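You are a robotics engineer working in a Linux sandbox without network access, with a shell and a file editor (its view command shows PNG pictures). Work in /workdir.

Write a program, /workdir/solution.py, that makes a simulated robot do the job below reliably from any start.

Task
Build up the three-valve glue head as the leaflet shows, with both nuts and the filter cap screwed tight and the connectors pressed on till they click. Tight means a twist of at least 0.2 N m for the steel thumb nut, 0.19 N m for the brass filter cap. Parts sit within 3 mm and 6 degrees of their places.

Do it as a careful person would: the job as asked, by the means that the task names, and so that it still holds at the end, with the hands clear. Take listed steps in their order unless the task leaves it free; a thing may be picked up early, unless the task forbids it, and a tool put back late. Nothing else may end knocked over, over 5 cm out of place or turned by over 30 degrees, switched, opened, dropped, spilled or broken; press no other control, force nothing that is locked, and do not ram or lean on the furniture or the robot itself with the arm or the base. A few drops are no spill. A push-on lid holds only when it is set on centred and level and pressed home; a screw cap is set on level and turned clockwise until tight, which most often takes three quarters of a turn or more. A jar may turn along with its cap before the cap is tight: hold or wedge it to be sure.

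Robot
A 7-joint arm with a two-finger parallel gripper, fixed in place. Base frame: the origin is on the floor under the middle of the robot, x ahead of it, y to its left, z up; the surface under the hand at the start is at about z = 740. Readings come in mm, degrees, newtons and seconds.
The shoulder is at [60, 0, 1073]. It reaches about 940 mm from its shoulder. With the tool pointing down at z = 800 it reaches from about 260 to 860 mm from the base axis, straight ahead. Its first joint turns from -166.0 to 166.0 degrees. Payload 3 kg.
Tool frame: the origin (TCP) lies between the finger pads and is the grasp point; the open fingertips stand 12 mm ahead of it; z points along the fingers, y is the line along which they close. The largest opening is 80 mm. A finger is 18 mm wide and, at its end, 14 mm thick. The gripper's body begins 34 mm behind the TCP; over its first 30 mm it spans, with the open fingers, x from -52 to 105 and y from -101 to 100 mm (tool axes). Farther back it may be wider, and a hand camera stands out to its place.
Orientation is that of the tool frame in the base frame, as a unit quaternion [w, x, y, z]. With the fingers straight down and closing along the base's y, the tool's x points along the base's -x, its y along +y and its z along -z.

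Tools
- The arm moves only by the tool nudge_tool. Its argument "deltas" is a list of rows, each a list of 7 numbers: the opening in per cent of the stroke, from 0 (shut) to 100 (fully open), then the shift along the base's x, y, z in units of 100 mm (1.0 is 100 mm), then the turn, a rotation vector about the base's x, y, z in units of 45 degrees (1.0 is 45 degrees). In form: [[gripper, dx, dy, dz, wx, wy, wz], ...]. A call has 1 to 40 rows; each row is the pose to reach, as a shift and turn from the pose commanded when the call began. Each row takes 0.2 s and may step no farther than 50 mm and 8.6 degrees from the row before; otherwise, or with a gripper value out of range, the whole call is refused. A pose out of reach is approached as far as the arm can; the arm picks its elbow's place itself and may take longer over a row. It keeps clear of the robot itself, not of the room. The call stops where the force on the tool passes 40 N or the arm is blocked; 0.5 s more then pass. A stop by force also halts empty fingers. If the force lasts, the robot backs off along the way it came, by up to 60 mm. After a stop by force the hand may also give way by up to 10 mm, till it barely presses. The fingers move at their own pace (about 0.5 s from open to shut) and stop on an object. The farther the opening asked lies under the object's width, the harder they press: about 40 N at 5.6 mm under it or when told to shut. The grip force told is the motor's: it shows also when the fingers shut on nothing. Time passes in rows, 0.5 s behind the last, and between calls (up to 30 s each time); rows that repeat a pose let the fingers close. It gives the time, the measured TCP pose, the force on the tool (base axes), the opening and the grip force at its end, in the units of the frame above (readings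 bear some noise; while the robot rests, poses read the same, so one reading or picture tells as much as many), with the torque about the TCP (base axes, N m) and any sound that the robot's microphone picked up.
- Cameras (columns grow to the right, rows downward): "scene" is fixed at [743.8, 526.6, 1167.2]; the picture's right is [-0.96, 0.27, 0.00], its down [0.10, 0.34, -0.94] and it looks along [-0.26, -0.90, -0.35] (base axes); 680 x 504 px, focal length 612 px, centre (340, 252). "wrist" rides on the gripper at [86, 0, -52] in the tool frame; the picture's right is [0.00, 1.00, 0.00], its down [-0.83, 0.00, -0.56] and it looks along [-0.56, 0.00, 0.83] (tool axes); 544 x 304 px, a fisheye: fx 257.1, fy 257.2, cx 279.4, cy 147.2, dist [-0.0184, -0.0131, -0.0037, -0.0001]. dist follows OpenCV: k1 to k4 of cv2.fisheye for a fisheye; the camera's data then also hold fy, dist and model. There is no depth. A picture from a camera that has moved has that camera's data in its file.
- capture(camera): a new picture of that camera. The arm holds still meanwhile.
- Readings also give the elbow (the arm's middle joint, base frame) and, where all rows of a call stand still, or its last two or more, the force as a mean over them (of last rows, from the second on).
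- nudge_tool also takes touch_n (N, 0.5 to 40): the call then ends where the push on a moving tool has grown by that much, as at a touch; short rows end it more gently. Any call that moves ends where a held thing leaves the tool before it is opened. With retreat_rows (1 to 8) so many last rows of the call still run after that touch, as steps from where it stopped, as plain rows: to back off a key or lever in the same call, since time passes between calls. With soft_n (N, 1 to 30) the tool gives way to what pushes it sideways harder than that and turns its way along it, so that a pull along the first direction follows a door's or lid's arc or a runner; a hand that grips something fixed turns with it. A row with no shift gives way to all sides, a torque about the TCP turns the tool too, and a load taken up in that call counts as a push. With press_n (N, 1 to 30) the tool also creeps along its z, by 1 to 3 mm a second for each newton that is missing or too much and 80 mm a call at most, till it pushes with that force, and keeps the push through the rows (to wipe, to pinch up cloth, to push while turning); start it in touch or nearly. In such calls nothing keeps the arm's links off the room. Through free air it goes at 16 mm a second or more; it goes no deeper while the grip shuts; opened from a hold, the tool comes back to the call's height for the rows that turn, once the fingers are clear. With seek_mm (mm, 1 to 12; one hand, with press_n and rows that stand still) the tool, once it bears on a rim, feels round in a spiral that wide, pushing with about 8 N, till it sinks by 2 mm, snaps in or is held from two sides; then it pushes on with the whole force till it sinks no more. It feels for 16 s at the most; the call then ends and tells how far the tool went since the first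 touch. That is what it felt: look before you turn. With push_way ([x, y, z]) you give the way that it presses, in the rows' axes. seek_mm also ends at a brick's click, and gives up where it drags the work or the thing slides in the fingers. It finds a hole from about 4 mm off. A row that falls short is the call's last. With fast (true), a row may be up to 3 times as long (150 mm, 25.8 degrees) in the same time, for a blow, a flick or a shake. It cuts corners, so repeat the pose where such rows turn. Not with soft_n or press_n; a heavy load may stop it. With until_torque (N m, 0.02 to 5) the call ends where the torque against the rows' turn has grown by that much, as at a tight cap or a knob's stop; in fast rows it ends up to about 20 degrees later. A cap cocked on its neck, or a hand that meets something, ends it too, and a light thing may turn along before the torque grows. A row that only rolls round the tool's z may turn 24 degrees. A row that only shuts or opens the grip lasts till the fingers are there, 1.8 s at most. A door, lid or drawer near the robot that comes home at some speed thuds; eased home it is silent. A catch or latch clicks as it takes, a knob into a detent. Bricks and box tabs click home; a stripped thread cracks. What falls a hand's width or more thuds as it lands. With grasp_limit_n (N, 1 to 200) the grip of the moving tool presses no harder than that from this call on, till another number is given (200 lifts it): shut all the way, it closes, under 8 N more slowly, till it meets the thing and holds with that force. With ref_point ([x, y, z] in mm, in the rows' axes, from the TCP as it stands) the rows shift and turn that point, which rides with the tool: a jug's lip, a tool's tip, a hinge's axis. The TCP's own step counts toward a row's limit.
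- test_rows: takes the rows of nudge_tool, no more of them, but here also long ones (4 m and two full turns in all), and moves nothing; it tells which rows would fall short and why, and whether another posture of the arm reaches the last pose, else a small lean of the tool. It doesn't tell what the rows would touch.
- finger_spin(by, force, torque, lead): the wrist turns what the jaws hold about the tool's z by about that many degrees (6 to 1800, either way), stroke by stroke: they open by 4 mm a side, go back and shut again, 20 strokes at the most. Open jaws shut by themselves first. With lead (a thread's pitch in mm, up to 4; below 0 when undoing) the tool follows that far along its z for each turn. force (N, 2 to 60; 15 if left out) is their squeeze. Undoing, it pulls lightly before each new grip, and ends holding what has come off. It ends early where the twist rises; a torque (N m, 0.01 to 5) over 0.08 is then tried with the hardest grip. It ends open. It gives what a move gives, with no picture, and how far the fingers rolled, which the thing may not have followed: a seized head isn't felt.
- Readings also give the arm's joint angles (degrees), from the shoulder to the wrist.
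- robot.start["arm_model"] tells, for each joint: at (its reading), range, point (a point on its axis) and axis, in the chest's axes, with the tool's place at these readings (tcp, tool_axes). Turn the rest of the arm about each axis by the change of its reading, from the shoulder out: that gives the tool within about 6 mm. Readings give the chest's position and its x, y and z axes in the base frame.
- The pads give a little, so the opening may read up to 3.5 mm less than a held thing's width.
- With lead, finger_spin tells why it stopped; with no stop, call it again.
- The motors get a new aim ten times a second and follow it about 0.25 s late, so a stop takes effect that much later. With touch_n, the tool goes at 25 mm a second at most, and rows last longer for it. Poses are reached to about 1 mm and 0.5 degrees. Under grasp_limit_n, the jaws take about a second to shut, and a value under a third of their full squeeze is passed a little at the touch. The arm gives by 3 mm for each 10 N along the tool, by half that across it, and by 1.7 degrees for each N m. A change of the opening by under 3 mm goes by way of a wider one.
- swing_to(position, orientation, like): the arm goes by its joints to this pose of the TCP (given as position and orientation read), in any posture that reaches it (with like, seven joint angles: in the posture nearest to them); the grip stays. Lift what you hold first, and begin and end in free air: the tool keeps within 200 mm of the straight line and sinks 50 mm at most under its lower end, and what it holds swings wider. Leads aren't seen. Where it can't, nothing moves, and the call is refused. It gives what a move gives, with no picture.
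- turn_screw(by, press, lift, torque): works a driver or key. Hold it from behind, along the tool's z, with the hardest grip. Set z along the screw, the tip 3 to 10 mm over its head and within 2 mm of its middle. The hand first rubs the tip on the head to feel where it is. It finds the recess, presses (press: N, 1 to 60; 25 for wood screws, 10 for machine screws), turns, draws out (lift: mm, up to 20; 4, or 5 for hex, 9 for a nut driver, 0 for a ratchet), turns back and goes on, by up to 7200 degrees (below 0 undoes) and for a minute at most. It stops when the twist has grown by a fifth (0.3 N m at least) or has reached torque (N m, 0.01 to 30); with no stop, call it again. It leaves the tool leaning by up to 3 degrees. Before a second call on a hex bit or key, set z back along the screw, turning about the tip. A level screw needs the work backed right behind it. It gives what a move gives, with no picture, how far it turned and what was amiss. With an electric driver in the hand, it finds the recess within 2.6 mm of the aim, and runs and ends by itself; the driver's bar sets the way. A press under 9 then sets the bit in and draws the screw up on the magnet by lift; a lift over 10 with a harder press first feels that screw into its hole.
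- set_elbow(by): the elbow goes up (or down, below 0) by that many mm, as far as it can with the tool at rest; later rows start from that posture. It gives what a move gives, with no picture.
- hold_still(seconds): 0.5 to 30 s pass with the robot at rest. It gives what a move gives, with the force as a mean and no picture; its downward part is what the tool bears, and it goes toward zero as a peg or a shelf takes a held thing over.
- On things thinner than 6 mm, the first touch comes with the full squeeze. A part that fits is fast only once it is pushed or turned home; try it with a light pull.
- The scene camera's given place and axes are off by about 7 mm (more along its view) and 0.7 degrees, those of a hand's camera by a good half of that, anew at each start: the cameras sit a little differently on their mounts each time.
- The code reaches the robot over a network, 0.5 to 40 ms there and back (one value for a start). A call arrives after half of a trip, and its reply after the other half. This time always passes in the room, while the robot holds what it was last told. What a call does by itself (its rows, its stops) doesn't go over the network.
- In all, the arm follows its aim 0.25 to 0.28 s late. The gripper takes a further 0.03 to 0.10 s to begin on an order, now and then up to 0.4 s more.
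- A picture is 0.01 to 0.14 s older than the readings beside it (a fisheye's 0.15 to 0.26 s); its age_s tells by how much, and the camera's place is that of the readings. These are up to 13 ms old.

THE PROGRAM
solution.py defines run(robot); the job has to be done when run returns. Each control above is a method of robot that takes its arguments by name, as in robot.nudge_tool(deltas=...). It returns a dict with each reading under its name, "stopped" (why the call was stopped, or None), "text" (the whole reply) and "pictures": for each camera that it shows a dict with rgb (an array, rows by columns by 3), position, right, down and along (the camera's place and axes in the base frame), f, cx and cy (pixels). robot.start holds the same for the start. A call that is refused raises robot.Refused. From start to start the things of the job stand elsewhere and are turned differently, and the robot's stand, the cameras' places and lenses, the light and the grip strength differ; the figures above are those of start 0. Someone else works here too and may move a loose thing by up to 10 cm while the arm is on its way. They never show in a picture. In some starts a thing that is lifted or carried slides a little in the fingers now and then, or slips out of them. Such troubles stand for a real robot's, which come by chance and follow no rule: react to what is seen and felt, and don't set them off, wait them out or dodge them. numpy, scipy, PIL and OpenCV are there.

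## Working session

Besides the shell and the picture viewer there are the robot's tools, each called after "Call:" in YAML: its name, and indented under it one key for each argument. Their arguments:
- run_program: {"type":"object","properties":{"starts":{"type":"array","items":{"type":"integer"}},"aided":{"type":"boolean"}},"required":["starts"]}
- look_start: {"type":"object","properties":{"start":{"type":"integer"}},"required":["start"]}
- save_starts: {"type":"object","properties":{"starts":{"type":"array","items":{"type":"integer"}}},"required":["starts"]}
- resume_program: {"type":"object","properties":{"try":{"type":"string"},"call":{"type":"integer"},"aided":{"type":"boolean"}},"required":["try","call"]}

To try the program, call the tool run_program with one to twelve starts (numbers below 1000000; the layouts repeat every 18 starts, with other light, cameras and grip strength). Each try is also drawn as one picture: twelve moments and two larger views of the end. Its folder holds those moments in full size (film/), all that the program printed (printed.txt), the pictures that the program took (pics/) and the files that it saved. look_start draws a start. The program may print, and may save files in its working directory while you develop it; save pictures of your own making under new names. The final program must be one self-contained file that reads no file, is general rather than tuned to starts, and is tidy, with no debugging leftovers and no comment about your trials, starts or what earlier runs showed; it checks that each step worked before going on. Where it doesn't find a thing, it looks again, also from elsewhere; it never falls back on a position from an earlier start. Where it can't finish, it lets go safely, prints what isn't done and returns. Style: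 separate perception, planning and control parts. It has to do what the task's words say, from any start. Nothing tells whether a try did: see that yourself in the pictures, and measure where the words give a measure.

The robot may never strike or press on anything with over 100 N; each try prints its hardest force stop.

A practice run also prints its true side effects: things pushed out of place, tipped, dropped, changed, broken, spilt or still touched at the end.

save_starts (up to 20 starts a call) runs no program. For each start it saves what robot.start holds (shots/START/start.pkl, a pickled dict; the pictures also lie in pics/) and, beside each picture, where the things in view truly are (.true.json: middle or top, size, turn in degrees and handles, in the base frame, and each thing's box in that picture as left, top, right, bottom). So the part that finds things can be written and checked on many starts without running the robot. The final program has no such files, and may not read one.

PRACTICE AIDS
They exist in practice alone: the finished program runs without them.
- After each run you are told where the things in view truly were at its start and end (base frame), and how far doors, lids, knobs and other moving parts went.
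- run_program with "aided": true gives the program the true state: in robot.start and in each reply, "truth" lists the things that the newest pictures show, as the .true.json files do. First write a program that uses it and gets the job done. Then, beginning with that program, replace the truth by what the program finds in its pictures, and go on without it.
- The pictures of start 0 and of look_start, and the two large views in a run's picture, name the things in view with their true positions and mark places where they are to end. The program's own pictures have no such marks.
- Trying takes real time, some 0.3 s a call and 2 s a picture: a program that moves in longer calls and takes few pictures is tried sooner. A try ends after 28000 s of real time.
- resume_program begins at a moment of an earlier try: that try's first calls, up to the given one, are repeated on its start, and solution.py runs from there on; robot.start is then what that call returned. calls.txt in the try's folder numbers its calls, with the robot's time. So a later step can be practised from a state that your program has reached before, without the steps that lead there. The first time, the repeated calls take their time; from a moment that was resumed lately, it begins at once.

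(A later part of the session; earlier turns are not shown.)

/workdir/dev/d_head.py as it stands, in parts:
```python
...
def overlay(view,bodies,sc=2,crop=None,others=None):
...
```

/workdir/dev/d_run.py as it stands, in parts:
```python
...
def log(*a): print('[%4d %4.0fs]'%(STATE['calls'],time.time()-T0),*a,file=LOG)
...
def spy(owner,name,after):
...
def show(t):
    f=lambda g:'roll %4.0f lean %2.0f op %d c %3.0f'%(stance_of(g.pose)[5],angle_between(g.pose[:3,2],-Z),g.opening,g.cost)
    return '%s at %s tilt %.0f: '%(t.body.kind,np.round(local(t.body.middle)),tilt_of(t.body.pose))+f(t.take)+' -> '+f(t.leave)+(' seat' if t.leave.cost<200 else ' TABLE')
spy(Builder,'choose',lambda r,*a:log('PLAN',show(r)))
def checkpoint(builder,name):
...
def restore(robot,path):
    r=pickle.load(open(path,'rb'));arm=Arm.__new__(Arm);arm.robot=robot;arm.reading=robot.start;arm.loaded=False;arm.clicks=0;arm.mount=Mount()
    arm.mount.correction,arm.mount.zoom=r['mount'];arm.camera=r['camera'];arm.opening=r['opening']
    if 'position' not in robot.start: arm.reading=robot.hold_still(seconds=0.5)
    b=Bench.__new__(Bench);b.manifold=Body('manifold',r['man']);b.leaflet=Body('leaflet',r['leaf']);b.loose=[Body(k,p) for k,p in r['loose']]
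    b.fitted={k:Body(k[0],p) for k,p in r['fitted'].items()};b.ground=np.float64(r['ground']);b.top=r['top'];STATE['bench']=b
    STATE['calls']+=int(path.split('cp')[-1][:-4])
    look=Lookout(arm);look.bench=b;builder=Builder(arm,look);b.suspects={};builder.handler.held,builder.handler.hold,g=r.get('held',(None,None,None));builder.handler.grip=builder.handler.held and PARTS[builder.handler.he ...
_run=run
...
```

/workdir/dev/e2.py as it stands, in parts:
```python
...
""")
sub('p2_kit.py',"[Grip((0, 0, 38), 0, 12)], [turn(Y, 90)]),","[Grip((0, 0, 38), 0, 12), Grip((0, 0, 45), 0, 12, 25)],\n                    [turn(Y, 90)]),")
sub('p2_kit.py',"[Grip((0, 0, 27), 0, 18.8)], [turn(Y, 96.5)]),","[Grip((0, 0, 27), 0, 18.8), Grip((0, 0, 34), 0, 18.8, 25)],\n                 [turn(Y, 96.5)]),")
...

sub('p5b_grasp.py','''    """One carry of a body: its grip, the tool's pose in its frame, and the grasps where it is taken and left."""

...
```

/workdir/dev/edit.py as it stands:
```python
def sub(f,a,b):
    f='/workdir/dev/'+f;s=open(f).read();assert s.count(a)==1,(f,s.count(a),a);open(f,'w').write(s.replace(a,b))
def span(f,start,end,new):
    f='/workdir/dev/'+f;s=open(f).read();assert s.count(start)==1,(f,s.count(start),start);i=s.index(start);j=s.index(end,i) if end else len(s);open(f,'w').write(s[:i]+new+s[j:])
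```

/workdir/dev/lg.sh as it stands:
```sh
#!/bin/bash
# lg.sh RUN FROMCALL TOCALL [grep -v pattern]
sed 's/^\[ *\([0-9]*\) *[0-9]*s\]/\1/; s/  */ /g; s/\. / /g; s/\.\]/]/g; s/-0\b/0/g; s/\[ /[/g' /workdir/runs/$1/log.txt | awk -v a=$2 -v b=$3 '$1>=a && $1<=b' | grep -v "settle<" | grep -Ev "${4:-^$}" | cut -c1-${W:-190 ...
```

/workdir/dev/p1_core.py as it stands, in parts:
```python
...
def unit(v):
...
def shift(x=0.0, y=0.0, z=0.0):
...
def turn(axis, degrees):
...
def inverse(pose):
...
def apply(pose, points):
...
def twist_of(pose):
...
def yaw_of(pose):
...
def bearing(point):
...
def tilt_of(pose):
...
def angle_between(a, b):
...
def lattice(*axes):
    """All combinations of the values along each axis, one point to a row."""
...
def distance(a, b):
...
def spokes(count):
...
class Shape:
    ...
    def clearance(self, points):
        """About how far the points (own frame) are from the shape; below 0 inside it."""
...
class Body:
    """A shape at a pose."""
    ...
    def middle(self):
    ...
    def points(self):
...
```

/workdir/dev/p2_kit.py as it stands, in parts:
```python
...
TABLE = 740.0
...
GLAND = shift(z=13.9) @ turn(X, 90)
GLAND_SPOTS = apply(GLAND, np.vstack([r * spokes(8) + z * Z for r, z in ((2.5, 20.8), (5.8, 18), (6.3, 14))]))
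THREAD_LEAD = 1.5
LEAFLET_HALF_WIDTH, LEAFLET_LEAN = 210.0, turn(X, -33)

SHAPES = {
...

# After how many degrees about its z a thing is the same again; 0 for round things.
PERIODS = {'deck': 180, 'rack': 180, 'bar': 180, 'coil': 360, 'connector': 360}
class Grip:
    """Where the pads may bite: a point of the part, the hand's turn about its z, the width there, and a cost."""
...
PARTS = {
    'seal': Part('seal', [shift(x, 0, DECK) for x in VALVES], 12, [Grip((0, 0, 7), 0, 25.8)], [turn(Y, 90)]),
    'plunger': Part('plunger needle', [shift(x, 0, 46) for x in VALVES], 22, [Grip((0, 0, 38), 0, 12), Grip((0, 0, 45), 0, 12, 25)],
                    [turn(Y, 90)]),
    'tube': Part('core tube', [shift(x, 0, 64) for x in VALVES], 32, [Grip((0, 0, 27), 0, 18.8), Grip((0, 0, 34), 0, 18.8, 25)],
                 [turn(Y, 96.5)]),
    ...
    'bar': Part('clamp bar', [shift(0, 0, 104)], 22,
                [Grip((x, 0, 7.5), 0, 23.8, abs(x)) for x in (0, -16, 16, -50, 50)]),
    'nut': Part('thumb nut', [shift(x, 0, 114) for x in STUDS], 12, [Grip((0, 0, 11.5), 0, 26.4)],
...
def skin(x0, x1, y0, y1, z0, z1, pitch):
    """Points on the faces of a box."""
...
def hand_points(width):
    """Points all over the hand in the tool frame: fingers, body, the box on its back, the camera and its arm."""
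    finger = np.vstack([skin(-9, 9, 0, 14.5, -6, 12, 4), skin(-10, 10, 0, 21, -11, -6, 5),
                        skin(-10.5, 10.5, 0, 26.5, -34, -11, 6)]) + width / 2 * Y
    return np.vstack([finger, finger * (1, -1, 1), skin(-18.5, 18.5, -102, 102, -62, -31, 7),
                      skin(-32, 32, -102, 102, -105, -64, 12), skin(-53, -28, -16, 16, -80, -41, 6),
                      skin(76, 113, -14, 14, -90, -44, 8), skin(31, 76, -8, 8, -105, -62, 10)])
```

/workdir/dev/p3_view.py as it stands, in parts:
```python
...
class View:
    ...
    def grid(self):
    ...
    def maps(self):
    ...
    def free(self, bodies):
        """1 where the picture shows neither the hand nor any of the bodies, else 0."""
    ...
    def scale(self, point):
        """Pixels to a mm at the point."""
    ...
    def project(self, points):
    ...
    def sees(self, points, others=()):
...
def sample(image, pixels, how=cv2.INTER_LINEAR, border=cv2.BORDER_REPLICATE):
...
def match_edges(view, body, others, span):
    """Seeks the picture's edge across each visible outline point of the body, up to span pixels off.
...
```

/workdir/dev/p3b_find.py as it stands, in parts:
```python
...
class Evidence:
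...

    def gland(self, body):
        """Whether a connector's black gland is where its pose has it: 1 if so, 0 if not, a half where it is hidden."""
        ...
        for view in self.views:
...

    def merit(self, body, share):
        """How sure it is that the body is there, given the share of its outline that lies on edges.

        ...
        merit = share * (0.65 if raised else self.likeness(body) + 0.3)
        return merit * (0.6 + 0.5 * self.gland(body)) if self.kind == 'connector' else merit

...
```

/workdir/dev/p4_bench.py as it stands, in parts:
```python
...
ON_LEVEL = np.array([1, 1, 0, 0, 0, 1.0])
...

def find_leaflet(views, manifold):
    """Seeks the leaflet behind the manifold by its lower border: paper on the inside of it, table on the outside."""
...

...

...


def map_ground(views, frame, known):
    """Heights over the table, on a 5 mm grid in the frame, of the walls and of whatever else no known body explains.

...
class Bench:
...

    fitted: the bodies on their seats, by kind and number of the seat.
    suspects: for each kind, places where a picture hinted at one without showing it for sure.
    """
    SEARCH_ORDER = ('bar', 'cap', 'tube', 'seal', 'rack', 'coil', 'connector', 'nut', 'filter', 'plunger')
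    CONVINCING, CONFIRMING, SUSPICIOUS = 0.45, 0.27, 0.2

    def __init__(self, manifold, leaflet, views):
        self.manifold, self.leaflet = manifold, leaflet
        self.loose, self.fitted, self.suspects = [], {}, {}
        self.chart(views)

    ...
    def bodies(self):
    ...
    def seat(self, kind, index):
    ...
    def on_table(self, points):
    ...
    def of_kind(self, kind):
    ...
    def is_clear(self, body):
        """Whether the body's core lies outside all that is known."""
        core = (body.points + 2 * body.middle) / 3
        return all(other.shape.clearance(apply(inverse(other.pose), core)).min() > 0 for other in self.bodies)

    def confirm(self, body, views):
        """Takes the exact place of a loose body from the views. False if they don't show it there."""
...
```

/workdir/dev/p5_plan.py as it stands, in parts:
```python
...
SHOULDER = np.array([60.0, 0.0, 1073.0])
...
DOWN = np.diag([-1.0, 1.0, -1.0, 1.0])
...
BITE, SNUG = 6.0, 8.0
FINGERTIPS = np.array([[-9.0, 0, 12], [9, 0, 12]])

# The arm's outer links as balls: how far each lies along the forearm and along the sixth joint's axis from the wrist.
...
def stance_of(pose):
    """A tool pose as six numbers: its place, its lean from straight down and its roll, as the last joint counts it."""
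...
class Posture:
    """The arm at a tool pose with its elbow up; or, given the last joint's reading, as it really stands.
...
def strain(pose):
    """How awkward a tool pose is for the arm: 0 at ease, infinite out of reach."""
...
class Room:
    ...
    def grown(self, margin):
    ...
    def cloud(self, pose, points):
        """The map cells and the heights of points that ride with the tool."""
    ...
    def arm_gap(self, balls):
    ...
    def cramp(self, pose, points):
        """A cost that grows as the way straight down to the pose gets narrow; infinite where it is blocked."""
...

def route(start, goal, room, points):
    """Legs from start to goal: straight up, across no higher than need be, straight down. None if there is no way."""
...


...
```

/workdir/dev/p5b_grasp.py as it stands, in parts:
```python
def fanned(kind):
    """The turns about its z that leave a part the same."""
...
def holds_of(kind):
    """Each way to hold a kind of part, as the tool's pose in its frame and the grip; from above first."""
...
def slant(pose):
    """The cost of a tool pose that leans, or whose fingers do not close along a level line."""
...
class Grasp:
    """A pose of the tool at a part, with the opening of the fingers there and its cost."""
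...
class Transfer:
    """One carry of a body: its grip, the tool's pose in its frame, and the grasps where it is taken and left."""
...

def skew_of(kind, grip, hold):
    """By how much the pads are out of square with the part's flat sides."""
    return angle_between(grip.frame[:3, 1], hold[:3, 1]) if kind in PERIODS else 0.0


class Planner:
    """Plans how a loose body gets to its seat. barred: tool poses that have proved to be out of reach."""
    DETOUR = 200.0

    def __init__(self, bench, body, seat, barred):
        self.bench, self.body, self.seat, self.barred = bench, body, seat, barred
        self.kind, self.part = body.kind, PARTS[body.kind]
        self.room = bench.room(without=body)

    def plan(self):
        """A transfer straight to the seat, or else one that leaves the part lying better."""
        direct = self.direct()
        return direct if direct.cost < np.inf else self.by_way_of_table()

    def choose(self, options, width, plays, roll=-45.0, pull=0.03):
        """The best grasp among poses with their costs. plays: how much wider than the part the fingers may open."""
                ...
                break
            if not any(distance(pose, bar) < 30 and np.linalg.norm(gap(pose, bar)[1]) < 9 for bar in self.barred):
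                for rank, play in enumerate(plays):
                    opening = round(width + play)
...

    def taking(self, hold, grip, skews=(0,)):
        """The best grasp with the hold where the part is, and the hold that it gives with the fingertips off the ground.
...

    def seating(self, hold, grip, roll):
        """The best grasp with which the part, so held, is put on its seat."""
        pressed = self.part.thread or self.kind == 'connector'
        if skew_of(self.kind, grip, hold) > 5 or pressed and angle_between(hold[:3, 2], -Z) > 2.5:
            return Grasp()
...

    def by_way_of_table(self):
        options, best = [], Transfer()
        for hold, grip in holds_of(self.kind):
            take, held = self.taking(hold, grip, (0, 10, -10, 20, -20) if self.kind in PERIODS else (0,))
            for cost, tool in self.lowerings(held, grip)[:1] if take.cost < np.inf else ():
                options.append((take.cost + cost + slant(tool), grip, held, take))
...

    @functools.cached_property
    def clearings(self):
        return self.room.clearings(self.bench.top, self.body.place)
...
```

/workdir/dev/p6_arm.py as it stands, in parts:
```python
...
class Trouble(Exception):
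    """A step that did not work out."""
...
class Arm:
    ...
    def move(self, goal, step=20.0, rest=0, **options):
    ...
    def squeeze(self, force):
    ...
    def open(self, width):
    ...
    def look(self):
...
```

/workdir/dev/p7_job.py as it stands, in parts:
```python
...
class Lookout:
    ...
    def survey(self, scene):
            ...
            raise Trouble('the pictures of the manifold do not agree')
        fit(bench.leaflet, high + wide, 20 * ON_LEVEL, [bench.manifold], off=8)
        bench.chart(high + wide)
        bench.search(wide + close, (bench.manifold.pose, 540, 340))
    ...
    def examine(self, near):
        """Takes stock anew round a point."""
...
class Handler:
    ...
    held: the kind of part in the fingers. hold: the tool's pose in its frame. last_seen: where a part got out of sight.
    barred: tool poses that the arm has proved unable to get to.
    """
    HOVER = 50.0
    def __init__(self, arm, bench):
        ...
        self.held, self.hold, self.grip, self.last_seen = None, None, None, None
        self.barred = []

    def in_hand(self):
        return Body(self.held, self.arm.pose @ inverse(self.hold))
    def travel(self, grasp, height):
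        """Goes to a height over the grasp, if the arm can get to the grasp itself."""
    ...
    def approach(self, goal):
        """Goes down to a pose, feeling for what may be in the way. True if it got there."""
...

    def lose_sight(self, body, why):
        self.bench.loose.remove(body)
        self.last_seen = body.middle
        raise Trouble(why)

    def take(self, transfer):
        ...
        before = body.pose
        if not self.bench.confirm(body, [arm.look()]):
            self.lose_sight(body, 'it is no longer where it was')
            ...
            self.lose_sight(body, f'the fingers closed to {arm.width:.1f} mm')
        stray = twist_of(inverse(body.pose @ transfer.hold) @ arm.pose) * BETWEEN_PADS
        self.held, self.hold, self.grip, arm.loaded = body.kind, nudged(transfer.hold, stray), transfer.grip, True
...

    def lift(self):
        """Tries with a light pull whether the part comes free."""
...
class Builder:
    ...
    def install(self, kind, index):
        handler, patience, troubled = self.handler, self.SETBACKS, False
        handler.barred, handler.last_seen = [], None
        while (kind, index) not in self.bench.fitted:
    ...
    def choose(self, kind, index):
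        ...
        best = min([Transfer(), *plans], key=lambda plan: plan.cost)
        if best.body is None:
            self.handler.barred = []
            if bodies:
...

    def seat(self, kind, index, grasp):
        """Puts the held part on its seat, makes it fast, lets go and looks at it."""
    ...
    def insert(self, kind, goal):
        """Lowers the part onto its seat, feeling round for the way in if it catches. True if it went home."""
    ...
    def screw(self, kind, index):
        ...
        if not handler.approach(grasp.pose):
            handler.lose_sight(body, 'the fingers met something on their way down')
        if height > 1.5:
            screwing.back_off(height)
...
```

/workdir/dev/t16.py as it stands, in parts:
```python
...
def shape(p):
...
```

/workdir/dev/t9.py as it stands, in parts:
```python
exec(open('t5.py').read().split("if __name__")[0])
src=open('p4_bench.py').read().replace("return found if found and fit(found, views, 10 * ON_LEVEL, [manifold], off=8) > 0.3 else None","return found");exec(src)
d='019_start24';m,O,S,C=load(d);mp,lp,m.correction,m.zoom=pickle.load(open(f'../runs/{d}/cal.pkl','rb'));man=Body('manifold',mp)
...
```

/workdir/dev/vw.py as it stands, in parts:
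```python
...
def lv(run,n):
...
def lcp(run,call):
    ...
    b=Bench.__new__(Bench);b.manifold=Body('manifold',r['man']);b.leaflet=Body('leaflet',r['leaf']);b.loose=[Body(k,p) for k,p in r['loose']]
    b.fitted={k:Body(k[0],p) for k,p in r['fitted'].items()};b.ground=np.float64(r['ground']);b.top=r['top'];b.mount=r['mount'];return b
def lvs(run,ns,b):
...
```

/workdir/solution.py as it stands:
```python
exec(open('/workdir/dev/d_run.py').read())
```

```bash
cd /workdir/dev; (time python3 t26.py 027_start21 027_start2 027_start4 027_start7 027_start5 027_start1) 2>&1 | cut -c1-420
```

```text
('bar', '+') 0.82/0.83(-0) 0.75/0.74(-1) 0.84/0.84(-0) 0.85/0.86(+1) 0.80/0.81(-1)
('bar', '-') 0.27/0.18(-1) 0.43/0.32(+4) 0.35/0.18(+14) 0.25/0.13(-0) 0.33/0.18(+14) 0.37/0.21(+12)
('cap', '+') 0.69/0.72(+0) 0.76/0.77(-0) 0.79/0.79(+0)
('cap', '-') 0.07/0.05(-0) 0.14/0.14(+11) 0.11/0.08(+0)
('coil', '+') 0.76/0.75(-0) 0.73/0.72(-1) 0.70/0.69(-0) 0.74/0.75(+0) 0.77/0.75(+0) 0.80/0.81(+1) 0.79/0.79(+0) 0.77/0.76(+1) 0.75/0.76(+0) 0.71/0.71(+0) 0.72/0.74(-0) 0.74/0.73(+0) 0.76/0.76(+0) 0.74/0.77(-1) 0.73/0.75(+0) 0.73/0.73(+1) 0.73/0.74(+0) 0.74/0.74(-1)
('coil', '-') 0.25/0.03(-7) 0.23/0.04(-7) 0.19/0.06(-2) 0.28/0.11(-2) 0.15/0.05(-2) 0.18/0.07(-3) 0.20/0.05(-7) 0.22/0.08(-7) 0.21/0.05(-5) 0.24/0.05(-5) 0.23/0.06(-6) 0.26/0.12(-6)
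('connector', '+') 0.60/0.60(+2) 0.65/0.67(+0) 0.63/0.62(+2) 0.73/0.76(+1) 0.67/0.70(+1) 0.72/0.75(+2) 0.69/0.69(+2) 0.86/0.86(-0) 0.65/0.70(+0) 0.66/0.65(+2) 0.70/0.66(+0) 0.69/0.64(+1)
('connector', '-') 0.31/0.22(+11) 0.29/0.25(+8) 0.37/0.27(+7) 0.25/0.21(-1) 0.37/0.26(+8) 0.00/0.00(+0) 0.27/0.23(+1) 0.11/0.00(-1)
('filter', '+') 0.56/0.60(+0) 0.68/0.70(+1) 0.70/0.68(-1)
('nut', '+') 0.74/0.73(-0) 0.72/0.73(-0) 0.69/0.67(-0) 0.82/0.82(-1) 0.67/0.69(-0) 0.79/0.77(-0) 0.71/0.70(-0) 0.79/0.76(-0) 0.86/0.84(-1)
('nut', '-') 0.33/0.20(+4) 0.08/0.07(-1) 0.44/0.28(+6) 0.10/0.09(-0) 0.38/0.25(+4) 0.17/0.08(-3) 0.37/0.30(+5) 0.19/0.08(+10) 0.36/0.21(+8) 0.14/0.12(+1)
('plunger', '+') 0.59/0.59(+1) 0.55/0.54(+0) 0.75/0.75(+1) 0.76/0.76(-0) 0.76/0.77(-0) 0.66/0.68(-0) 0.72/0.73(+0) 0.74/0.74(-0) 0.82/0.81(+0) 0.56/0.55(+0) 0.60/0.65(-0) 0.62/0.62(+1) 0.68/0.69(-1) 0.74/0.72(+2) 0.74/0.72(-1) 0.72/0.74(+1) 0.68/0.70(-0) 0.69/0.70(-1)
('plunger', '-') 0.31/0.20(+0) 0.38/0.33(+1) 0.61/0.56(-4) 0.44/0.32(-0) 0.38/0.27(-0) 0.52/0.35(+1) 0.37/0.22(-2) 0.43/0.36(+0) 0.36/0.24(-0) 0.41/0.28(-0) 0.30/0.29(-2) 0.35/0.38(+0)
('seal', '+') 0.78/0.79(-0) 0.77/0.80(-0) 0.77/0.79(-0) 0.86/0.88(-0) 0.84/0.87(+0) 0.87/0.90(+1) 0.89/0.91(-1) 0.83/0.85(+0) 0.80/0.84(-0) 0.83/0.86(-1) 0.77/0.78(-0) 0.70/0.73(+0) 0.89/0.93(-1) 0.87/0.88(+0) 0.81/0.86(-0) 0.89/0.91(-0) 0.80/0.81(+0) 0.82/0.87(+0)
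('seal', '-') 0.08/0.03(+13) 0.11/0.10(-2) 0.14/0.09(+6) 0.15/0.15(-4) 0.15/0.10(-1) 0.14/0.12(-2) 0.12/0.10(-2) 0.17/0.10(+7) 0.08/0.07(+2) 0.19/0.14(+9) 0.13/0.11(-2) 0.10/0.09(-2)
('tube', '+') 0.65/0.64(+0) 0.64/0.65(-0) 0.55/0.57(+0) 0.84/0.84(+0) 0.81/0.80(+0) 0.80/0.80(+1) 0.71/0.71(+1) 0.75/0.78(+1) 0.74/0.72(+1) 0.70/0.71(+0) 0.69/0.67(-0) 0.69/0.67(-0) 0.78/0.79(-0) 0.76/0.77(-0) 0.81/0.83(-0) 0.74/0.74(+0) 0.73/0.74(-0) 0.76/0.76(+0)
('tube', '-') 0.21/0.12(-3) 0.14/0.08(-0) 0.34/0.17(-4) 0.27/0.24(-9) 0.18/0.14(-8) 0.27/0.20(-5) 0.19/0.16(-6) 0.22/0.25(-7) 0.26/0.12(-0) 0.26/0.18(-3) 0.19/0.13(-1) 0.23/0.16(-4)

real	0m13.161s
user	0m13.167s
sys	0m0.092s
```

```bash
cd /workdir/dev; cat > /tmp/e1.py <<'E'
import sys;sys.path.insert(0,'/workdir/dev')
from edit import *
sub('p5_plan.py',"FINGERTIPS = np.array([[-9.0, 0, 12], [9, 0, 12]])\n","")
sub('p2_kit.py',"[Grip((x, 0, 7.5), 0, 23.8, abs(x)) for x in (0, -16, 16, -50, 50)]","[Grip((x, 0, 7.5), 0, 23.8, abs(x)) for x in (0, -16, 16, -50, 50, -68, 68)]")
span('p5b_grasp.py','def skew_of(kind','class Planner:','''def skew_of(kind, grip, hold):
    """By how much the pads are out of square with the part's sides."""
    closing = hold[:3, 1]
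    square = grip.frame[:3, 1] if kind in PERIODS else closing * (1, 1, 0)
    return 90 - abs(90 - angle_between(square, closing))


def fingertips(pose, width):
    """The heights of the lowest corner of either finger's end, at its inner and at its outer side."""
    corners = apply(pose, lattice((-9, 9), (-1, 1), [12]) * (1, width / 2, 1))
    return corners[:, 2].reshape(2, 2).min(0)


''')
span('p5b_grasp.py','    def taking(self','    def seating(self','''    def taking(self, hold, grip, skews=((0, 0),)):
        """The best grasp with the hold where the part is, and the hold that it gives with the fingertips off the ground.

        skews: by how much the hand may come askew to the part, turned about the upright and canted to one finger's side.
        """
        best, floor = Grasp(), self.body.points[:, 2].min() + 1
        poses = [pose for pose in (self.body.pose @ spin @ hold for spin in fanned(self.kind)) if pose[2, 2] < -0.5]
        for yaw, cant in skews:
            plays = (SNUG + 0.7 * abs(yaw) + 0.3 * abs(cant),) if yaw or cant else (2 * SNUG, SNUG)
            options = []
            for pose in poses if 4 * abs(yaw) + 3 * abs(cant) < best.cost else ():
                pivot = shift(*apply(pose, BITE * Z))
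                pose = pivot @ turn(Z, yaw) @ turn(np.cross(pose[:3, 1], Z), cant) @ inverse(pivot) @ pose
                lift = max(0.0, floor - fingertips(pose, grip.width + plays[0] + 2 * FINGER).min())
                if fingertips(pose, grip.width).max() + lift < pivot[2, 3] - 1.5:
                    options.append((grip.cost + 2 * lift + 4 * abs(yaw), shift(z=lift) @ pose))
            best = min(best, self.choose(options, grip.width, plays), key=lambda grasp: grasp.cost)
        return best, None if best.pose is None else inverse(self.body.pose) @ best.pose

''')
sub('p5b_grasp.py','''    """The heights of the lowest corner of either finger's end, at its inner and at its outer side."""''','''    """The height of the lowest corner of either finger's end, taken so far apart."""''')
sub('p5b_grasp.py',"if skew_of(self.kind, grip, hold) > 5 or","if skew_of(self.kind, grip, hold) > 4 or")
sub('p5b_grasp.py',"""        options, best = [], Transfer()
        for hold, grip in holds_of(self.kind):
            take, held = self.taking(hold, grip, (0, 10, -10, 20, -20) if self.kind in PERIODS else (0,))
""","""        options, best = [], Transfer()
        for hold, grip in holds_of(self.kind):
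            take, held = self.taking(hold, grip, skews)
""")
sub('p5b_grasp.py',"def by_way_of_table(self):","def by_way_of_table(self, skews):")
sub('p5b_grasp.py','''        """A transfer straight to the seat, or else one that leaves the part lying better."""
        direct = self.direct()
        return direct if direct.cost < np.inf else self.by_way_of_table()
''','''        """A transfer straight to the seat, or else one that leaves the part lying better, gripped squarely if may be."""
        yaws = (0, 10, -10, 20, -20) if self.kind in PERIODS else (0,)
        best = self.direct()
        for cants in ((0,), (5, -5, 10, -10, 15, -15)):
            best = best if best.body else self.by_way_of_table(lattice(yaws, cants))
        return best
''')
sub('p2_kit.py',"THREAD_LEAD = 1.5\n","THREAD_LEAD = 1.5\nFINGER = 14.5\n")
sub('p2_kit.py',"skin(-9, 9, 0, 14.5, -6, 12, 4)","skin(-9, 9, 0, FINGER, -6, 12, 4)")
E
python3 /tmp/e1.py; cat > t30.py <<'E'
__name__='x';exec(open('vw.py').read())
def show(t,b):
    if not t.body: return 'none'
    f=lambda g:'roll %4.0f lean %2.0f cant %2.0f op %d c %3.0f'%(stance_of(g.pose)[5],angle_between(g.pose[:3,2],-Z),abs(90-angle_between(g.pose[:3,1],Z)),g.opening,g.cost)
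    return f(t.take)+' -> '+f(t.leave)+' grip %s skew %.0f'%(t.grip.frame[:3,3],skew_of(t.body.kind,t.grip,t.hold))
if __name__=='x' and len(sys.argv)>1:
  for run,cp,kind,i in (('027_start5',483,'nut',1),('027_start1',377,'bar',0),('025_start24',152,'plunger',1)):
    b=lcp(run,cp);b.suspects={}
    for n in b.of_kind(kind):
        t0=time.time();P=Planner(b,n,b.seat(kind,i),[]);r=P.plan();print(kind,np.round(apply(inverse(b.manifold.pose),n.middle)),round(tilt_of(n.pose)),show(r,b),'%.1fs'%(time.time()-t0))
E
python3 t30.py 1
```

```text
nut [173. 316.   8.] 0 roll  -62 lean 31 cant 10 op 37 c  71 -> roll  -76 lean 30 cant  0 op 46 c 249 grip [ 0.   0.  11.5] skew 10 4.6s
```

```bash
cd /workdir/dev; cat > /tmp/e2.py <<'E'
import sys;sys.path.insert(0,'/workdir/dev')
from edit import *
# marks
sub('p2_kit.py',"GLAND_SPOTS = apply(GLAND, np.vstack([r * spokes(8) + z * Z for r, z in ((2.5, 20.8), (5.8, 18), (6.3, 14))]))\n","")
sub('p2_kit.py',"# After how many degrees",'''# Marks that tell which way round a thing stands: the connector's gland and the coil's contact, as colour and spots.
MARKS = {'connector': ('dark', apply(GLAND, np.vstack([r * spokes(8) + z * Z
                                                       for r, z in ((2.5, 20.8), (5.8, 18), (6.3, 14))]))),
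         'coil': ('brass', lattice((-4, -2, 0, 2, 4), (-33, -31, -29), [16]))}

# After how many degrees''')
span('p3b_find.py','    def gland(self','    def merit(self','''    def marked(self, body):
        """Whether the body's mark is where its pose has it: 1 if so, 0 if not, a half where it is hidden."""
        colour, spots = MARKS[self.kind]
        spots, votes = apply(body.pose, spots), [0.5] * 4
        for view in self.views:
            votes += list(sample(view.maps[colour], view.project(spots))[view.sees(spots, [body, *self.known])])
        return float(np.mean(votes))

''')
sub('p3b_find.py',"return merit * (0.6 + 0.5 * self.gland(body)) if self.kind == 'connector' else merit","return merit * (0.6 + 0.5 * self.marked(body)) if self.kind in MARKS else merit")
# ease and clearings
span('p5_plan.py','    def clearings(self','def route(','''    def ease(self, top, spots):
        """For spots on the table top (a mask with 5 mm cells): the room round them, and how handy they are."""
        room = 5 * cv2.distanceTransform(np.uint8((self.heights[::5, ::5] < 2) & top), cv2.DIST_L2, 5)
        room = room[tuple(np.array(self.cloud(np.eye(4), spots)[0]) // 5)]
        reach = np.hypot(*(spots - SHOULDER)[:, :2].T)
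        return room, np.minimum(room, 140) - 0.5 * np.maximum(0, np.abs(reach - 520) - 90)

    def clearings(self, top, near):
        """A few spots on the table top with much room round them and at an easy reach."""
        spots = apply(self.frame, np.pad(np.argwhere(top) * 5 + self.LOW, ((0, 0), (0, 1))))
        room, merit = self.ease(top, spots)
        merit = np.where(room > 40, merit - 0.04 * np.linalg.norm(spots - near, axis=1), -np.inf)
        chosen = []
        while len(chosen) < 4 and merit.max(initial=-np.inf) > -np.inf:
            chosen.append(spots[merit.argmax()])
            merit[np.linalg.norm(spots - chosen[-1], axis=1) < 70] = -np.inf
        return chosen


''')
sub('p5b_grasp.py','''            if not any(distance(pose, bar) < 30 and np.linalg.norm(gap(pose, bar)[1]) < 9 for bar in self.barred):
''','''            if self.allows(pose):
''')
sub('p5b_grasp.py','''    def choose(self, options''','''    def allows(self, pose):
        return not any(distance(pose, bar) < 30 and np.linalg.norm(gap(pose, bar)[1]) < 9 for bar in self.barred)

    def choose(self, options''')
sub('p5b_grasp.py','''    @functools.cached_property
    def clearings(self):''','''    def shoving(self):
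        """For a part that cannot be gripped where it lies: where the shut fingers begin a push, and its shift."""
        body, among = self.body, self.bench.room()
        moves = np.array([turn(Z, yaw_of(body.pose) + heading)[:3, 0] * length
                          for length, heading in lattice((0, 45, 90), range(0, 360, 15))])
        merits = self.room.ease(self.bench.top, body.middle + moves)[1]
        for k in np.argsort(-merits)[:np.count_nonzero(merits > merits[0] + 10)]:
            path = np.vstack([body.points + share * moves[k] for share in np.linspace(0.2, 1, 6)])
            if self.room.grown(2)[self.room.cloud(np.eye(4), path)[0]].max() < 1 and self.bench.on_table(path).all():
                start = self.pusher(among, moves[k])
                if start.cost < np.inf:
                    return start, moves[k]
        return None

    def pusher(self, among, move):
        """The best pose from which the shut fingers meet the part near its foot and push it along the move."""
        best, points = Grasp(), hand_points(self.SHUT)
        frame = shift(*self.body.middle[:2], TABLE) @ turn(Z, bearing(move))
        part = apply(inverse(frame), self.body.points)
        behind = part[np.abs(part[:, 1]) < 15, 0].min() - 7
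        for lean, cant, yaw in lattice((0, 15, -15, 30, -30, 45, -45), (0, 15, -15), range(0, 360, 30)):
            tool = turn(Z, yaw) @ turn(Y, lean) @ turn(X, cant) @ DOWN
            tool = shift(z=4.5 - apply(tool, points)[:, 2].min()) @ tool
            low = apply(tool, points)[apply(tool, points)[:, 2] < part[:, 2].max()]
            leading = low[low[:, 0] > low[:, 0].max() - 1.5]
            start = frame @ shift(behind - leading[:, 0].max(), -leading[:, 1].mean()) @ tool
            cost = slant(start) + strain(start) + strain(shift(*move) @ start)
            if leading[:, 2].min() < 12 and cost < best.cost and self.allows(start):
                cost += among.cramp(start, points) + max(self.room.cramp(shift(*share * move) @ start, points)
                                                         for share in np.linspace(0.1, 1, 7))
                best = min(best, Grasp(start, self.SHUT, cost), key=lambda grasp: grasp.cost)
        return best

    @functools.cached_property
    def clearings(self):''')
sub('p5b_grasp.py',"    DETOUR = 200.0\n","    DETOUR, SHUT = 200.0, 2\n")
# job
sub('p7_job.py','''    def lift(self):''','''    def shove(self, body, start, move):
        """Pushes the part along the table with the fingers shut."""
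        arm = self.arm
        self.travel(start, self.HOVER)
        self.barred.append(start.pose)
        arm.open(start.opening)
        if self.approach(start.pose):
            arm.move(shift(*move) @ start.pose, 5, rest=1, touch_n=8)
            body.pose = shift(*gap(start.pose, arm.pose)[0] * (1, 1, 0)) @ body.pose
            arm.move(shift(*-6 * unit(move)) @ arm.pose, 5)

    def lift(self):''')
span('p7_job.py','''        if best.body is None:
            self.handler.barred = []''','    def seat(self, kind, index, grasp)','''        if not bodies:
            raise Trouble('none is in sight')
        if best.body is None:
            self.free_up(bodies[0], seat)
            raise Trouble('the hand could not get round it as it lay')
        return best

    def free_up(self, body, seat):
        """Has a closer look at a part that the hand cannot get round, and pushes it to where there is more room."""
        handler = self.handler
        self.lookout.examine(body.middle)
        planner = Planner(self.bench, body, seat, handler.barred)
        if body in self.bench.loose and planner.plan().body is None:
            shove = planner.shoving()
            if shove:
                handler.shove(body, *shove)
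            else:
                handler.barred = []
            handler.lose_sight(body)

''')
sub('p7_job.py','''    def lose_sight(self, body, why):
        self.bench.loose.remove(body)
        self.last_seen = body.middle
        raise Trouble(why)
''','''    def lose_sight(self, body):
        self.bench.loose.remove(body)
        self.last_seen = body.middle
''')
span('p7_job.py','''        if not self.bench.confirm(body, [arm.look()]):''','''        stray = twist_of''','''        found_again = any(np.linalg.norm(spot - body.middle) < 6 for spot in self.doubted)
        if not (self.bench.confirm(body, [arm.look()]) or found_again):
            self.doubted.append(body.middle)
            self.lose_sight(body)
            raise Trouble('it is not to be seen where it was')
        if np.linalg.norm(gap(before, body.pose), axis=1).max() > 8:
            raise Trouble('it stands otherwise than it seemed from afar')
        if not self.approach(body.pose @ inverse(before) @ grasp.pose):
            self.barred.append(grasp.pose)
            self.lose_sight(body)
            raise Trouble('the fingers met something on their way down')
        arm.squeeze(PARTS[body.kind].squeeze)
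        if not -3.5 < arm.width - transfer.grip.width < 1.5 + 0.7 * skew_of(body.kind, transfer.grip, transfer.hold):
            self.barred.append(grasp.pose)
            self.bench.phantoms += [body] * (arm.width < 4)
            self.lose_sight(body)
            raise Trouble(f'the fingers closed to {arm.width:.1f} mm')
''')
sub('p7_job.py','''            handler.lose_sight(body, 'the fingers met something on their way down')
''','''            handler.lose_sight(body)
            raise Trouble('the fingers met something on their way down')
''')
sub('p7_job.py',"        self.barred = []\n\n    def in_hand","        self.barred, self.doubted = [], []\n\n    def in_hand")
sub('p7_job.py',"    barred: tool poses that the arm has proved unable to get to.\n","    barred: tool poses that have proved to be of no use. doubted: places where a view from above did not show a part.\n")
sub('p7_job.py',"handler.barred, handler.last_seen = [], None","handler.barred, handler.doubted, handler.last_seen, self.bench.phantoms = [], [], None, []")
sub('p4_bench.py',"self.loose, self.fitted, self.suspects = [], {}, {}","self.loose, self.fitted, self.suspects, self.phantoms = [], {}, {}, []")
sub('p4_bench.py',"without showing it for sure.\n","without showing it for sure.\n    phantoms: bodies that were seen where the fingers then found nothing.\n")
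sub('p4_bench.py','''        """Whether the body's core lies outside all that is known."""
        core = (body.points + 2 * body.middle) / 3
        return all(other.shape.clearance(apply(inverse(other.pose), core)).min() > 0 for other in self.bodies)
''','''        """Whether the body's core lies outside all that is known."""
        core = (body.points + 2 * body.middle) / 3
        return all(other.shape.clearance(apply(inverse(other.pose), core)).min() > 0
                   for other in self.bodies + self.phantoms)
''')
sub('vw.py',"b.mount=r['mount'];return b","b.mount=r['mount'];b.suspects={};b.phantoms=[];return b")
sub('d_run.py',"b.suspects={};","b.suspects={};b.phantoms=[];")
sub('d_run.py',"spy(Builder,'choose'","spy(Planner,'shoving',lambda r,s:log('SHOVE',r and (np.round(stance_of(r[0].pose)),round(r[0].cost),np.round(r[1]))))\nspy(Builder,'choose'")
sub('d_run.py',"lean %2.0f op %d c %3.0f'%(stance_of(g.pose)[5],angle_between(g.pose[:3,2],-Z),","lean %2.0f cant %.0f op %d c %3.0f'%(stance_of(g.pose)[5],angle_between(g.pose[:3,2],-Z),abs(90-angle_between(g.pose[:3,1],Z)),")
E
python3 /tmp/e2.py; cat > t32.py <<'E'
__name__='x';a=sys_argv=None
import sys;sys.argv=sys.argv[:1];exec(open('t30.py').read())
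b=lcp('027_start1',351);print([x.kind for x in b.loose],list(b.fitted)[-3:])
bar=b.of_kind('bar')[0];M=b.manifold.pose;print(twist_of(inverse(M)@bar.pose))
for x,y,yaw in ((80,-67,0),(30,-65,0),(0,-65,5),(0,65,0),(30,60,0),(30,80,20),(-30,100,0),(200,0,90),(-40,190,0)):
    bar.pose=M@shift(x,y)@turn(Z,yaw)
    t0=time.time();P=Planner(b,bar,b.seat('bar',0),[]);r=P.plan();t1=time.time();s=P.shoving()
    print(x,y,yaw,show(r,b),'%.1fs'%(t1-t0),'| shove',s and (np.round(stance_of(s[0].pose)[3:]),round(s[0].cost),np.round(s[1]@M[:3,:3])),'%.1fs'%(time.time()-t1))
E
python3 t32.py; ./lg.sh 027_start1 199 235 | head -40
```

```text
['bar', 'cap', 'rack', 'connector', 'connector', 'connector', 'nut', 'nut', 'filter'] [('coil', 0), ('coil', 1), ('coil', 2)]
[  79.79  -67.75   -0.      0.      0.   -179.96]
80 -67 0 roll   80 lean 40 cant  0 op 32 c 159 -> roll  -78 lean 40 cant  0 op 32 c  29 grip [68.   0.   7.5] skew 0 0.4s | shove (array([  -7.,   46., -169.]), 78, array([-87., -23.,  -0.])) 3.4s
30 -65 0 none 2.8s | shove None 4.8s
0 -65 5 none 2.8s | shove None 6.5s
0 65 0 none 2.8s | shove None 0.0s
30 60 0 none 2.8s | shove None 0.0s
30 80 20 roll   47 lean 25 cant  0 op 46 c 188 -> roll  -41 lean 25 cant  0 op 46 c 217 grip [68.   0.   7.5] skew 20 1.6s | shove None 0.0s
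-30 100 0 roll  -77 lean 30 cant  0 op 40 c  93 -> roll  -78 lean 30 cant  0 op 32 c  18 grip [68.   0.   7.5] skew 0 0.3s | shove None 0.0s
200 0 90 roll  -15 lean  0 cant  0 op 40 c  51 -> roll  -89 lean  0 cant  0 op 32 c   2 grip [-50.    0.    7.5] skew 0 0.1s | shove (array([18., 28., 90.]), 97, array([ 87., -23.,   0.])) 0.9s
-40 190 0 none 2.7s | shove None 3.7s
199 view v038 inspect<seat
199 refit on_seat<inspect<seat plunger share 0.65 [0.1 0.1 -1.2 0.3 -1 0 ] truth-seen [0.7 -2 1.1] tilt 0 dyaw 0
199 CHECKPOINT tube 0
199 PLAN tube at [-380 -64 26] tilt 0: roll -46 lean 0 op 35 c 0 -> roll -44 lean 0 op 27 c 0 seat
201 follow<travel<take n14 p[-380.3 -63.1 82.3] q3 12 q7 -39 F[0 0 0] Tz 0.00 w 19.7 g 0 t 303 
202 follow<travel<take n3 p[-379.9 -63.9 83.5] q3 12 q7 -39 F[0 0 0] Tz 0.03 w 19.7 g 0 t 304 
203 open<take n2 p[-380 -64 83.5] q3 12 q7 -39 F[0 0 0] Tz 0.02 w 34.7 g 0 t 305 
204 view v039 take
204 confirm take tube [-380 -64 26] True 0.89(0.75) truth-seen [1.3 0.5 0.4] tilt 0 dyaw 0
205 approach<take n6 p[-380.3 -64.3 38.1] q3 12 q7 -38 F[0 1 -1] Tz 0.01 w 34.7 g 0 t 308 {'touch_n': 8} 
206 move<approach<take n3 p[-380.2 -64.1 32.5] q3 12 q7 -38 F[0 0 0] Tz 0.01 w 34.7 g 0 t 309 {'touch_n': 8} 
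207 squeeze<take n2 p[-380.1 -64 32.4] q3 12 q7 -38 F[0 0 0] Tz 0.01 w 18.4 g 33 t 310 {'grasp_limit_n': 35.0} 
208 move<rise<lift n3 p[-380.4 -64.3 42.2] q3 12 q7 -38 F[0 0 -2] Tz 0.00 w 18.4 g 34 t 312 {'touch_n': 15} 
210 follow<travel<seat n21 p[-65.7 0.5 144.1] q3 6 q7 -42 F[0 0 0] Tz 0.03 w 18.4 g 34 t 316 
211 follow<travel<seat n3 p[-64.7 0.2 144 ] q3 6 q7 -41 F[0 0 -1] Tz 0.00 w 18.4 g 34 t 318 
212 view v040 seat
212 slide tube None truth-seen [0.1 0.7 0.2] tilt 0 dyaw 0
213 move<insert<seat n5 p[-64.3 0.2 130.9] q3 6 q7 -42 F[0 0 0] Tz 0.02 w 18.4 g 33 t 320 {'touch_n': 8} 
220 insert<seat n13 p[-65.3 0.6 96.4] q3 4 q7 -42 F[-1 -1 4] Tz 0.03 w 18.4 g 34 t 329 {'touch_n': 8} 
221 unload<let_go<seat n3 p[-65.3 0.6 96.4] q3 4 q7 -42 F[-1 -1 4] Tz 0.02 w 18.4 g 33 t 330 
222 move<unload<let_go<seat n4 p[-65.3 0.7 96.4] q3 4 q7 -42 F[0 0 4] Tz 0.01 w 18.4 g 33 t 331 
223 move<unload<let_go<seat n4 p[-65.2 0.3 96.5] q3 4 q7 -42 F[0 0 1] Tz 0.00 w 18.4 g 33 t 332 
224 open<let_go<seat n2 p[-65.3 0.4 96.5] q3 4 q7 -42 F[0 0 0] Tz 0.00 w 27.4 g 0 t 334 
225 move<rise<let_go<seat n5 p[-64.5 0 145.3] q3 4 q7 -42 F[-1 0 0] Tz 0.04 w 27.4 g 0 t 335 
226 view v041 inspect<seat
226 refit on_seat<inspect<seat tube share 0.73 [0.1 0.3 0.3 0 0.1 0 ] truth-seen [0.1 -1.1 0.9] tilt 0 dyaw 0
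226 CHECKPOINT tube 1
226 PLAN tube at [-26 168 26] tilt 0: roll -39 lean 0 op 35 c 0 -> roll -40 lean 0 op 27 c 0 seat
228 follow<travel<take n7 p[-28.2 167.3 82.8] q3 2 q7 -38 F[0 0 0] Tz 0.01 w 27.4 g 0 t 338 
229 follow<travel<take n3 p[-25.4 168.7 83.1] q3 2 q7 -38 F[0 0 0] Tz 0.02 w 27.4 g 0 t 339 
230 open<take n2 p[-25.4 168.7 83.1] q3 2 q7 -38 F[0 0 0] Tz 0.02 w 35.3 g 0 t 340 
231 view v042 take
231 confirm take tube [-26 169 26] True 0.83(0.69) truth-seen [0.3 -1.6 0.4] tilt 0 dyaw 0
232 approach<take n6 p[-26 169.1 38.9] q3 2 q7 -38 F[0 0 0] Tz 0.02 w 35.3 g 0 t 342 {'touch_n': 8} 
233 move<approach<take n3 p[-26.2 169.4 35.3] q3 2 q7 -38 F[0 0 0] Tz 0.03 w 35.3 g 0 t 344 {'touch_n': 8} stopped in row 3: force changed by as much as was asked
234 unload<approach<take n3 p[-26.4 169.4 35.7] q3 2 q7 -38 F[0 0 0] Tz 0.02 w 35.3 g 0 t 345 
234 TROUBLE tube 1 the fingers met something on their way down
235 move<rise<withdraw n12 p[-25.9 169.1 189.9] q3 3 q7 -38 F[0 1 1] Tz 0.01 w 35.3 g 0 t 348 
235 CHECKPOINT tube 1
```

```bash
cd /workdir/dev; cat > t33.py <<'E'
__name__='x';exec(open('vw.py').read())
b=lcp('027_start1',226);v=lv('027_start1',42);p=v.tool.copy();p[2,3]=TABLE+35.3
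pts=apply(p,hand_points(35));c=b.leaflet.shape.clearance(apply(inverse(b.leaflet.pose),pts));k=c.argmin()
print(twist_of(inverse(b.manifold.pose)@b.leaflet.pose),c.min(),hand_points(35)[k],apply(inverse(b.manifold.pose),pts[k]))
P=Posture(p,-38);print(b.leaflet.shape.clearance(apply(inverse(b.leaflet.pose),P.balls)).round(), b.room().arm_gap(P.balls))
for o in b.bodies: 
    d=o.shape.clearance(apply(inverse(o.pose),pts))
    if d.min()<30: print(o.kind,d.min().round(1),hand_points(35)[d.argmin()])
ims=[overlay(lv('027_start1',n),[b.leaflet],1.3,None,[]) for n in (2,42,43,44)];grid(ims,2)
E
python3 t33.py; ./lg.sh 027_start1 235 263 | grep -E "PLAN|approach|confirm"; grep -n "233\|234" /workdir/runs/027_start1/calls.txt | head -4
```

```text
[ 53.69 218.78   0.     0.    -0.     0.67] 6.4041418041434 [ -18.5 -102.   -31. ] [ 33.39 254.04  66.42]
[241. 241. 241. 276. 275. 310. 310. 344. 378. 173. 151. 130.] 58.0997605383601
leaflet 6.4 [ -18.5 -102.   -31. ]
tube 7.6 [-1.8 17.5 12. ]
nut 23.4 [ 9.  32.  -2.4]
244 confirm review<examine<look_ tube [-195 140 26] True 0.92(0.78) truth-seen [0.5 -1.3 0.4] tilt 0 dyaw 0
244 confirm review<examine<look_ coil [105 136 17] True 0.86(0.75) 0.45(0.49) 0.37(0.43) 0.37(0.42) truth-seen [0.9 0.9 0 ] tilt 0 dyaw 0
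244 confirm review<examine<look_ connector [86 66 12] True 0.67(0.58) 0.43(0.59) 0.42(0.59) 0.34(0.46) truth-seen [0.7 -1.2 0.3] tilt 0 dyaw 0
244 confirm review<examine<look_ nut [-34 104 8] True 0.70(0.75) 
244 confirm review<examine<look_ nut [22 118 8] True 0.83(0.80) 
244 confirm review<examine<look_ filter [242 135 23] True 0.61(0.58) truth-seen [0.5 -1.3 0.1] tilt 0 dyaw 0
244 PLAN tube at [-26 169 26] tilt 0: roll -29 lean 0 op 35 c 0 -> roll -35 lean 0 op 27 c 0 seat
249 confirm take tube [-26 169 26] True 0.80(0.65) truth-seen [0.1 -1.7 0.4] tilt 0 dyaw 0
250 approach<take n6 p[-26.2 168.2 38.5] q3 1 q7 -28 F[0 0 0] Tz 0.01 w 35.4 g 0 t 367 {'touch_n': 8} 
251 move<approach<take n3 p[-26.5 169.3 32.7] q3 1 q7 -28 F[0 0 -1] Tz 0.00 w 35.4 g 0 t 368 {'touch_n': 8} 
263 PLAN tube at [-195 140 26] tilt 0: roll -46 lean 0 op 35 c 4 -> roll -46 lean 0 op 27 c 0 seat
151:151 234.2 s nudge_tool
233:233 343.6 s nudge_tool
234:234 344.7 s nudge_tool
```

View /workdir/view/m.png

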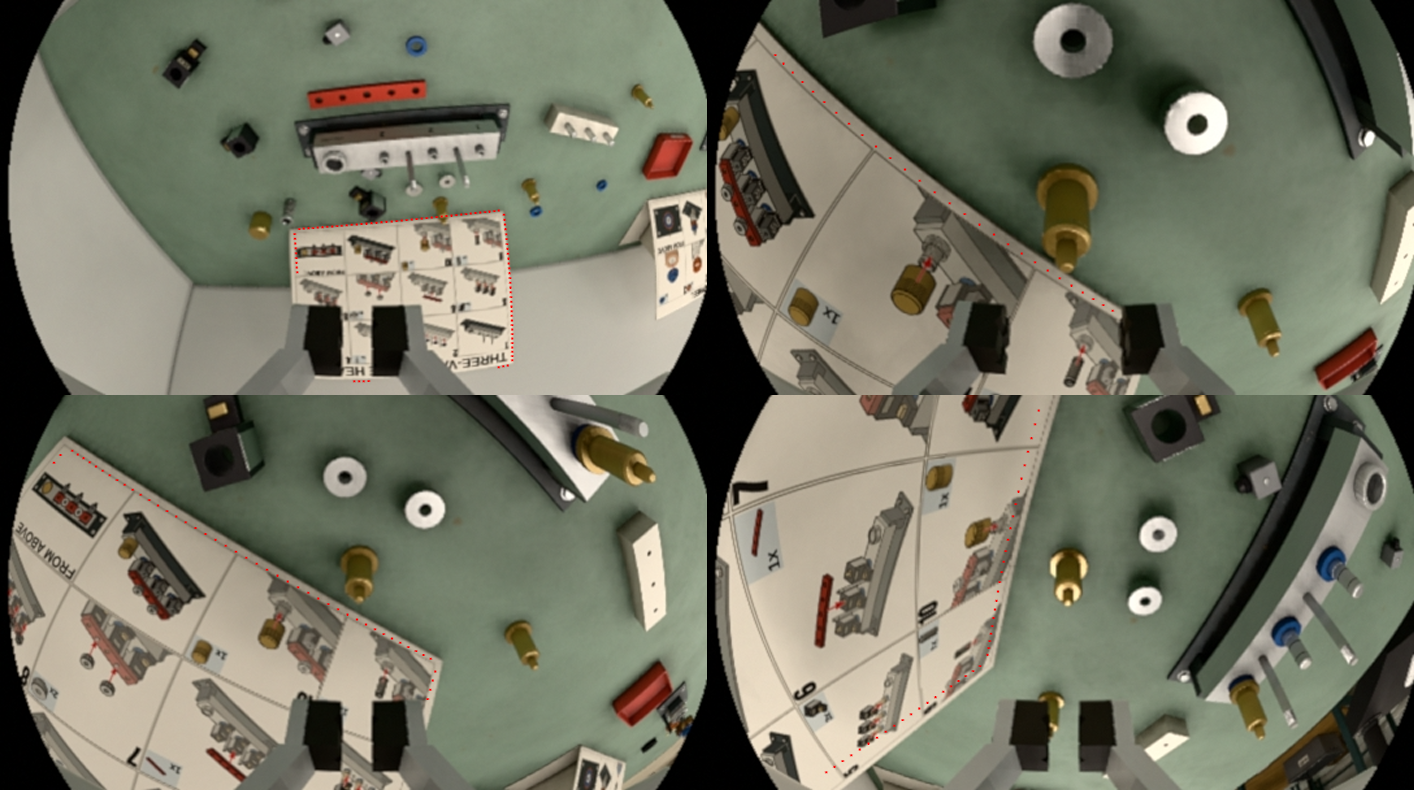

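```bash
cd /workdir/dev; cat > /tmp/e3.py <<'E'
import sys;sys.path.insert(0,'/workdir/dev')
from edit import *
span('p4_bench.py','def find_leaflet(','def map_ground(','''def match_leaflet(views, manifold, poses, margin):
    """The leaflet at that pose at which its lower border best has paper on the inside and table on the outside.

    Also gives the share of the border for which a view shows so.
    """
    def shows(colour, grow):
        half = LEAFLET_HALF_WIDTH + grow
        border = np.vstack([lattice(np.linspace(-half, half, 15), [0], [-grow]),
                            lattice((-half, half), [0], (20, 45, 70))])
        points = apply(LEAFLET_LEAN, border) @ poses[:, :3, :3].transpose(0, 2, 1) + poses[:, None, :3, 3]
        return np.array([sample(view.maps[colour] * view.free([manifold]), view.project(points),
                                border=cv2.BORDER_CONSTANT) for view in views])

    votes = shows('thing', -margin) * shows('table', margin)
    best = (votes.max(0) + votes.mean(0)).mean(1).argmax()
    return Body('leaflet', poses[best]), votes[:, best].max(0).mean()


def find_leaflet(views, manifold):
    places = np.array([manifold.pose @ shift(*place) for place in lattice(range(-300, 351, 8), range(100, 451, 6))])
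    leaflet, share = max((match_leaflet(views, manifold, places @ turn(Z, yaw), 7) for yaw in range(-24, 25, 2)),
                         key=lambda match: match[1])
    return leaflet if share > 0.5 and fit(leaflet, views, 10 * ON_LEVEL, [manifold], off=8) > 0.3 else None


def refine_leaflet(views, manifold, leaflet):
    moves = lattice(range(-20, 21, 2), range(-20, 21, 2), np.arange(-3, 3.1, 0.5))
    return match_leaflet(views, manifold, np.array([leaflet.pose @ shift(x, y) @ turn(Z, yaw) for x, y, yaw in moves]), 3)[0]


''')
sub('p7_job.py',"        fit(bench.leaflet, high + wide, 20 * ON_LEVEL, [bench.manifold], off=8)\n","        bench.leaflet = refine_leaflet(high + wide, bench.manifold, bench.leaflet)\n")
E
python3 /tmp/e3.py; cat > t34.py <<'E'
__name__='x';exec(open('vw.py').read())
ims=[]
for run in sorted(glob.glob('../runs/027_*')):
    run=run.split('/')[-1];cp=min(int(f.split('cp')[-1][:-4]) for f in glob.glob('../runs/%s/cp*.pkl'%run));b=lcp(run,cp)
    ns=[int(l.split('view v')[1][:3]) for l in open('../runs/%s/log.txt'%run) if 'view v' in l and ('overview' in l or 'sweep<survey' in l)]
    V=lvs(run,ns,b);t0=time.time();L=refine_leaflet(V,b.manifold,b.leaflet);t1=time.time()
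    L0=find_leaflet(V[:2],b.manifold)
    print(run,len(V),twist_of(inverse(b.leaflet.pose)@L.pose)[[0,1,5]],'%.1fs'%(t1-t0),L0 and twist_of(inverse(L0.pose)@L.pose)[[0,1,5]],'%.1fs'%(time.time()-t1),twist_of(inverse(b.manifold.pose)@L.pose)[[0,1,5]])
    if run[-2:] in('t1','t5'):
        for v in sorted(V,key=lambda v:-len(match_edges(v,L,[],2)[0])*v.scale(L.place)**2)[:2]: ims.append(overlay(v,[L],1.3,None,[]))
grid(ims,2)
E
python3 t34.py
```

```text
027_start1 10 [ 6.  -8.  -0.5] 1.3s [ 7.24 -1.95  0.09] 0.9s [ 59.78 210.86   0.17]
027_start2 10 [2. 0. 0.] 1.2s [2.53 2.53 0.32] 0.9s [ 41.88 242.2   -1.85]
027_start21 10 [12. -2.  0.] 1.2s [ 7.32 -1.26  0.17] 0.8s [ 45.55 246.33   1.66]
027_start24 10 [6. 0. 1.] 1.2s [9.89 4.21 2.62] 0.9s [138.98 233.34   4.37]
027_start26 10 [-8. -2.  0.] 1.2s [-0.34 -3.8  -0.23] 0.9s [-17.87 227.22   0.23]
027_start4 10 [-0.  -6.  -1.5] 1.2s [ 9.56 -2.74  0.04] 0.9s [ 17.52 233.5   -2.75]
027_start5 10 [ 2.  -2.   0.5] 1.2s [-1.84 -1.7  -3.09] 1.0s [-83.63 223.83   1.36]
027_start7 10 [ 6. -2.  0.] 1.3s [ 9.18 -4.08 -0.19] 1.0s [ 42.51 189.01  -0.07]
```

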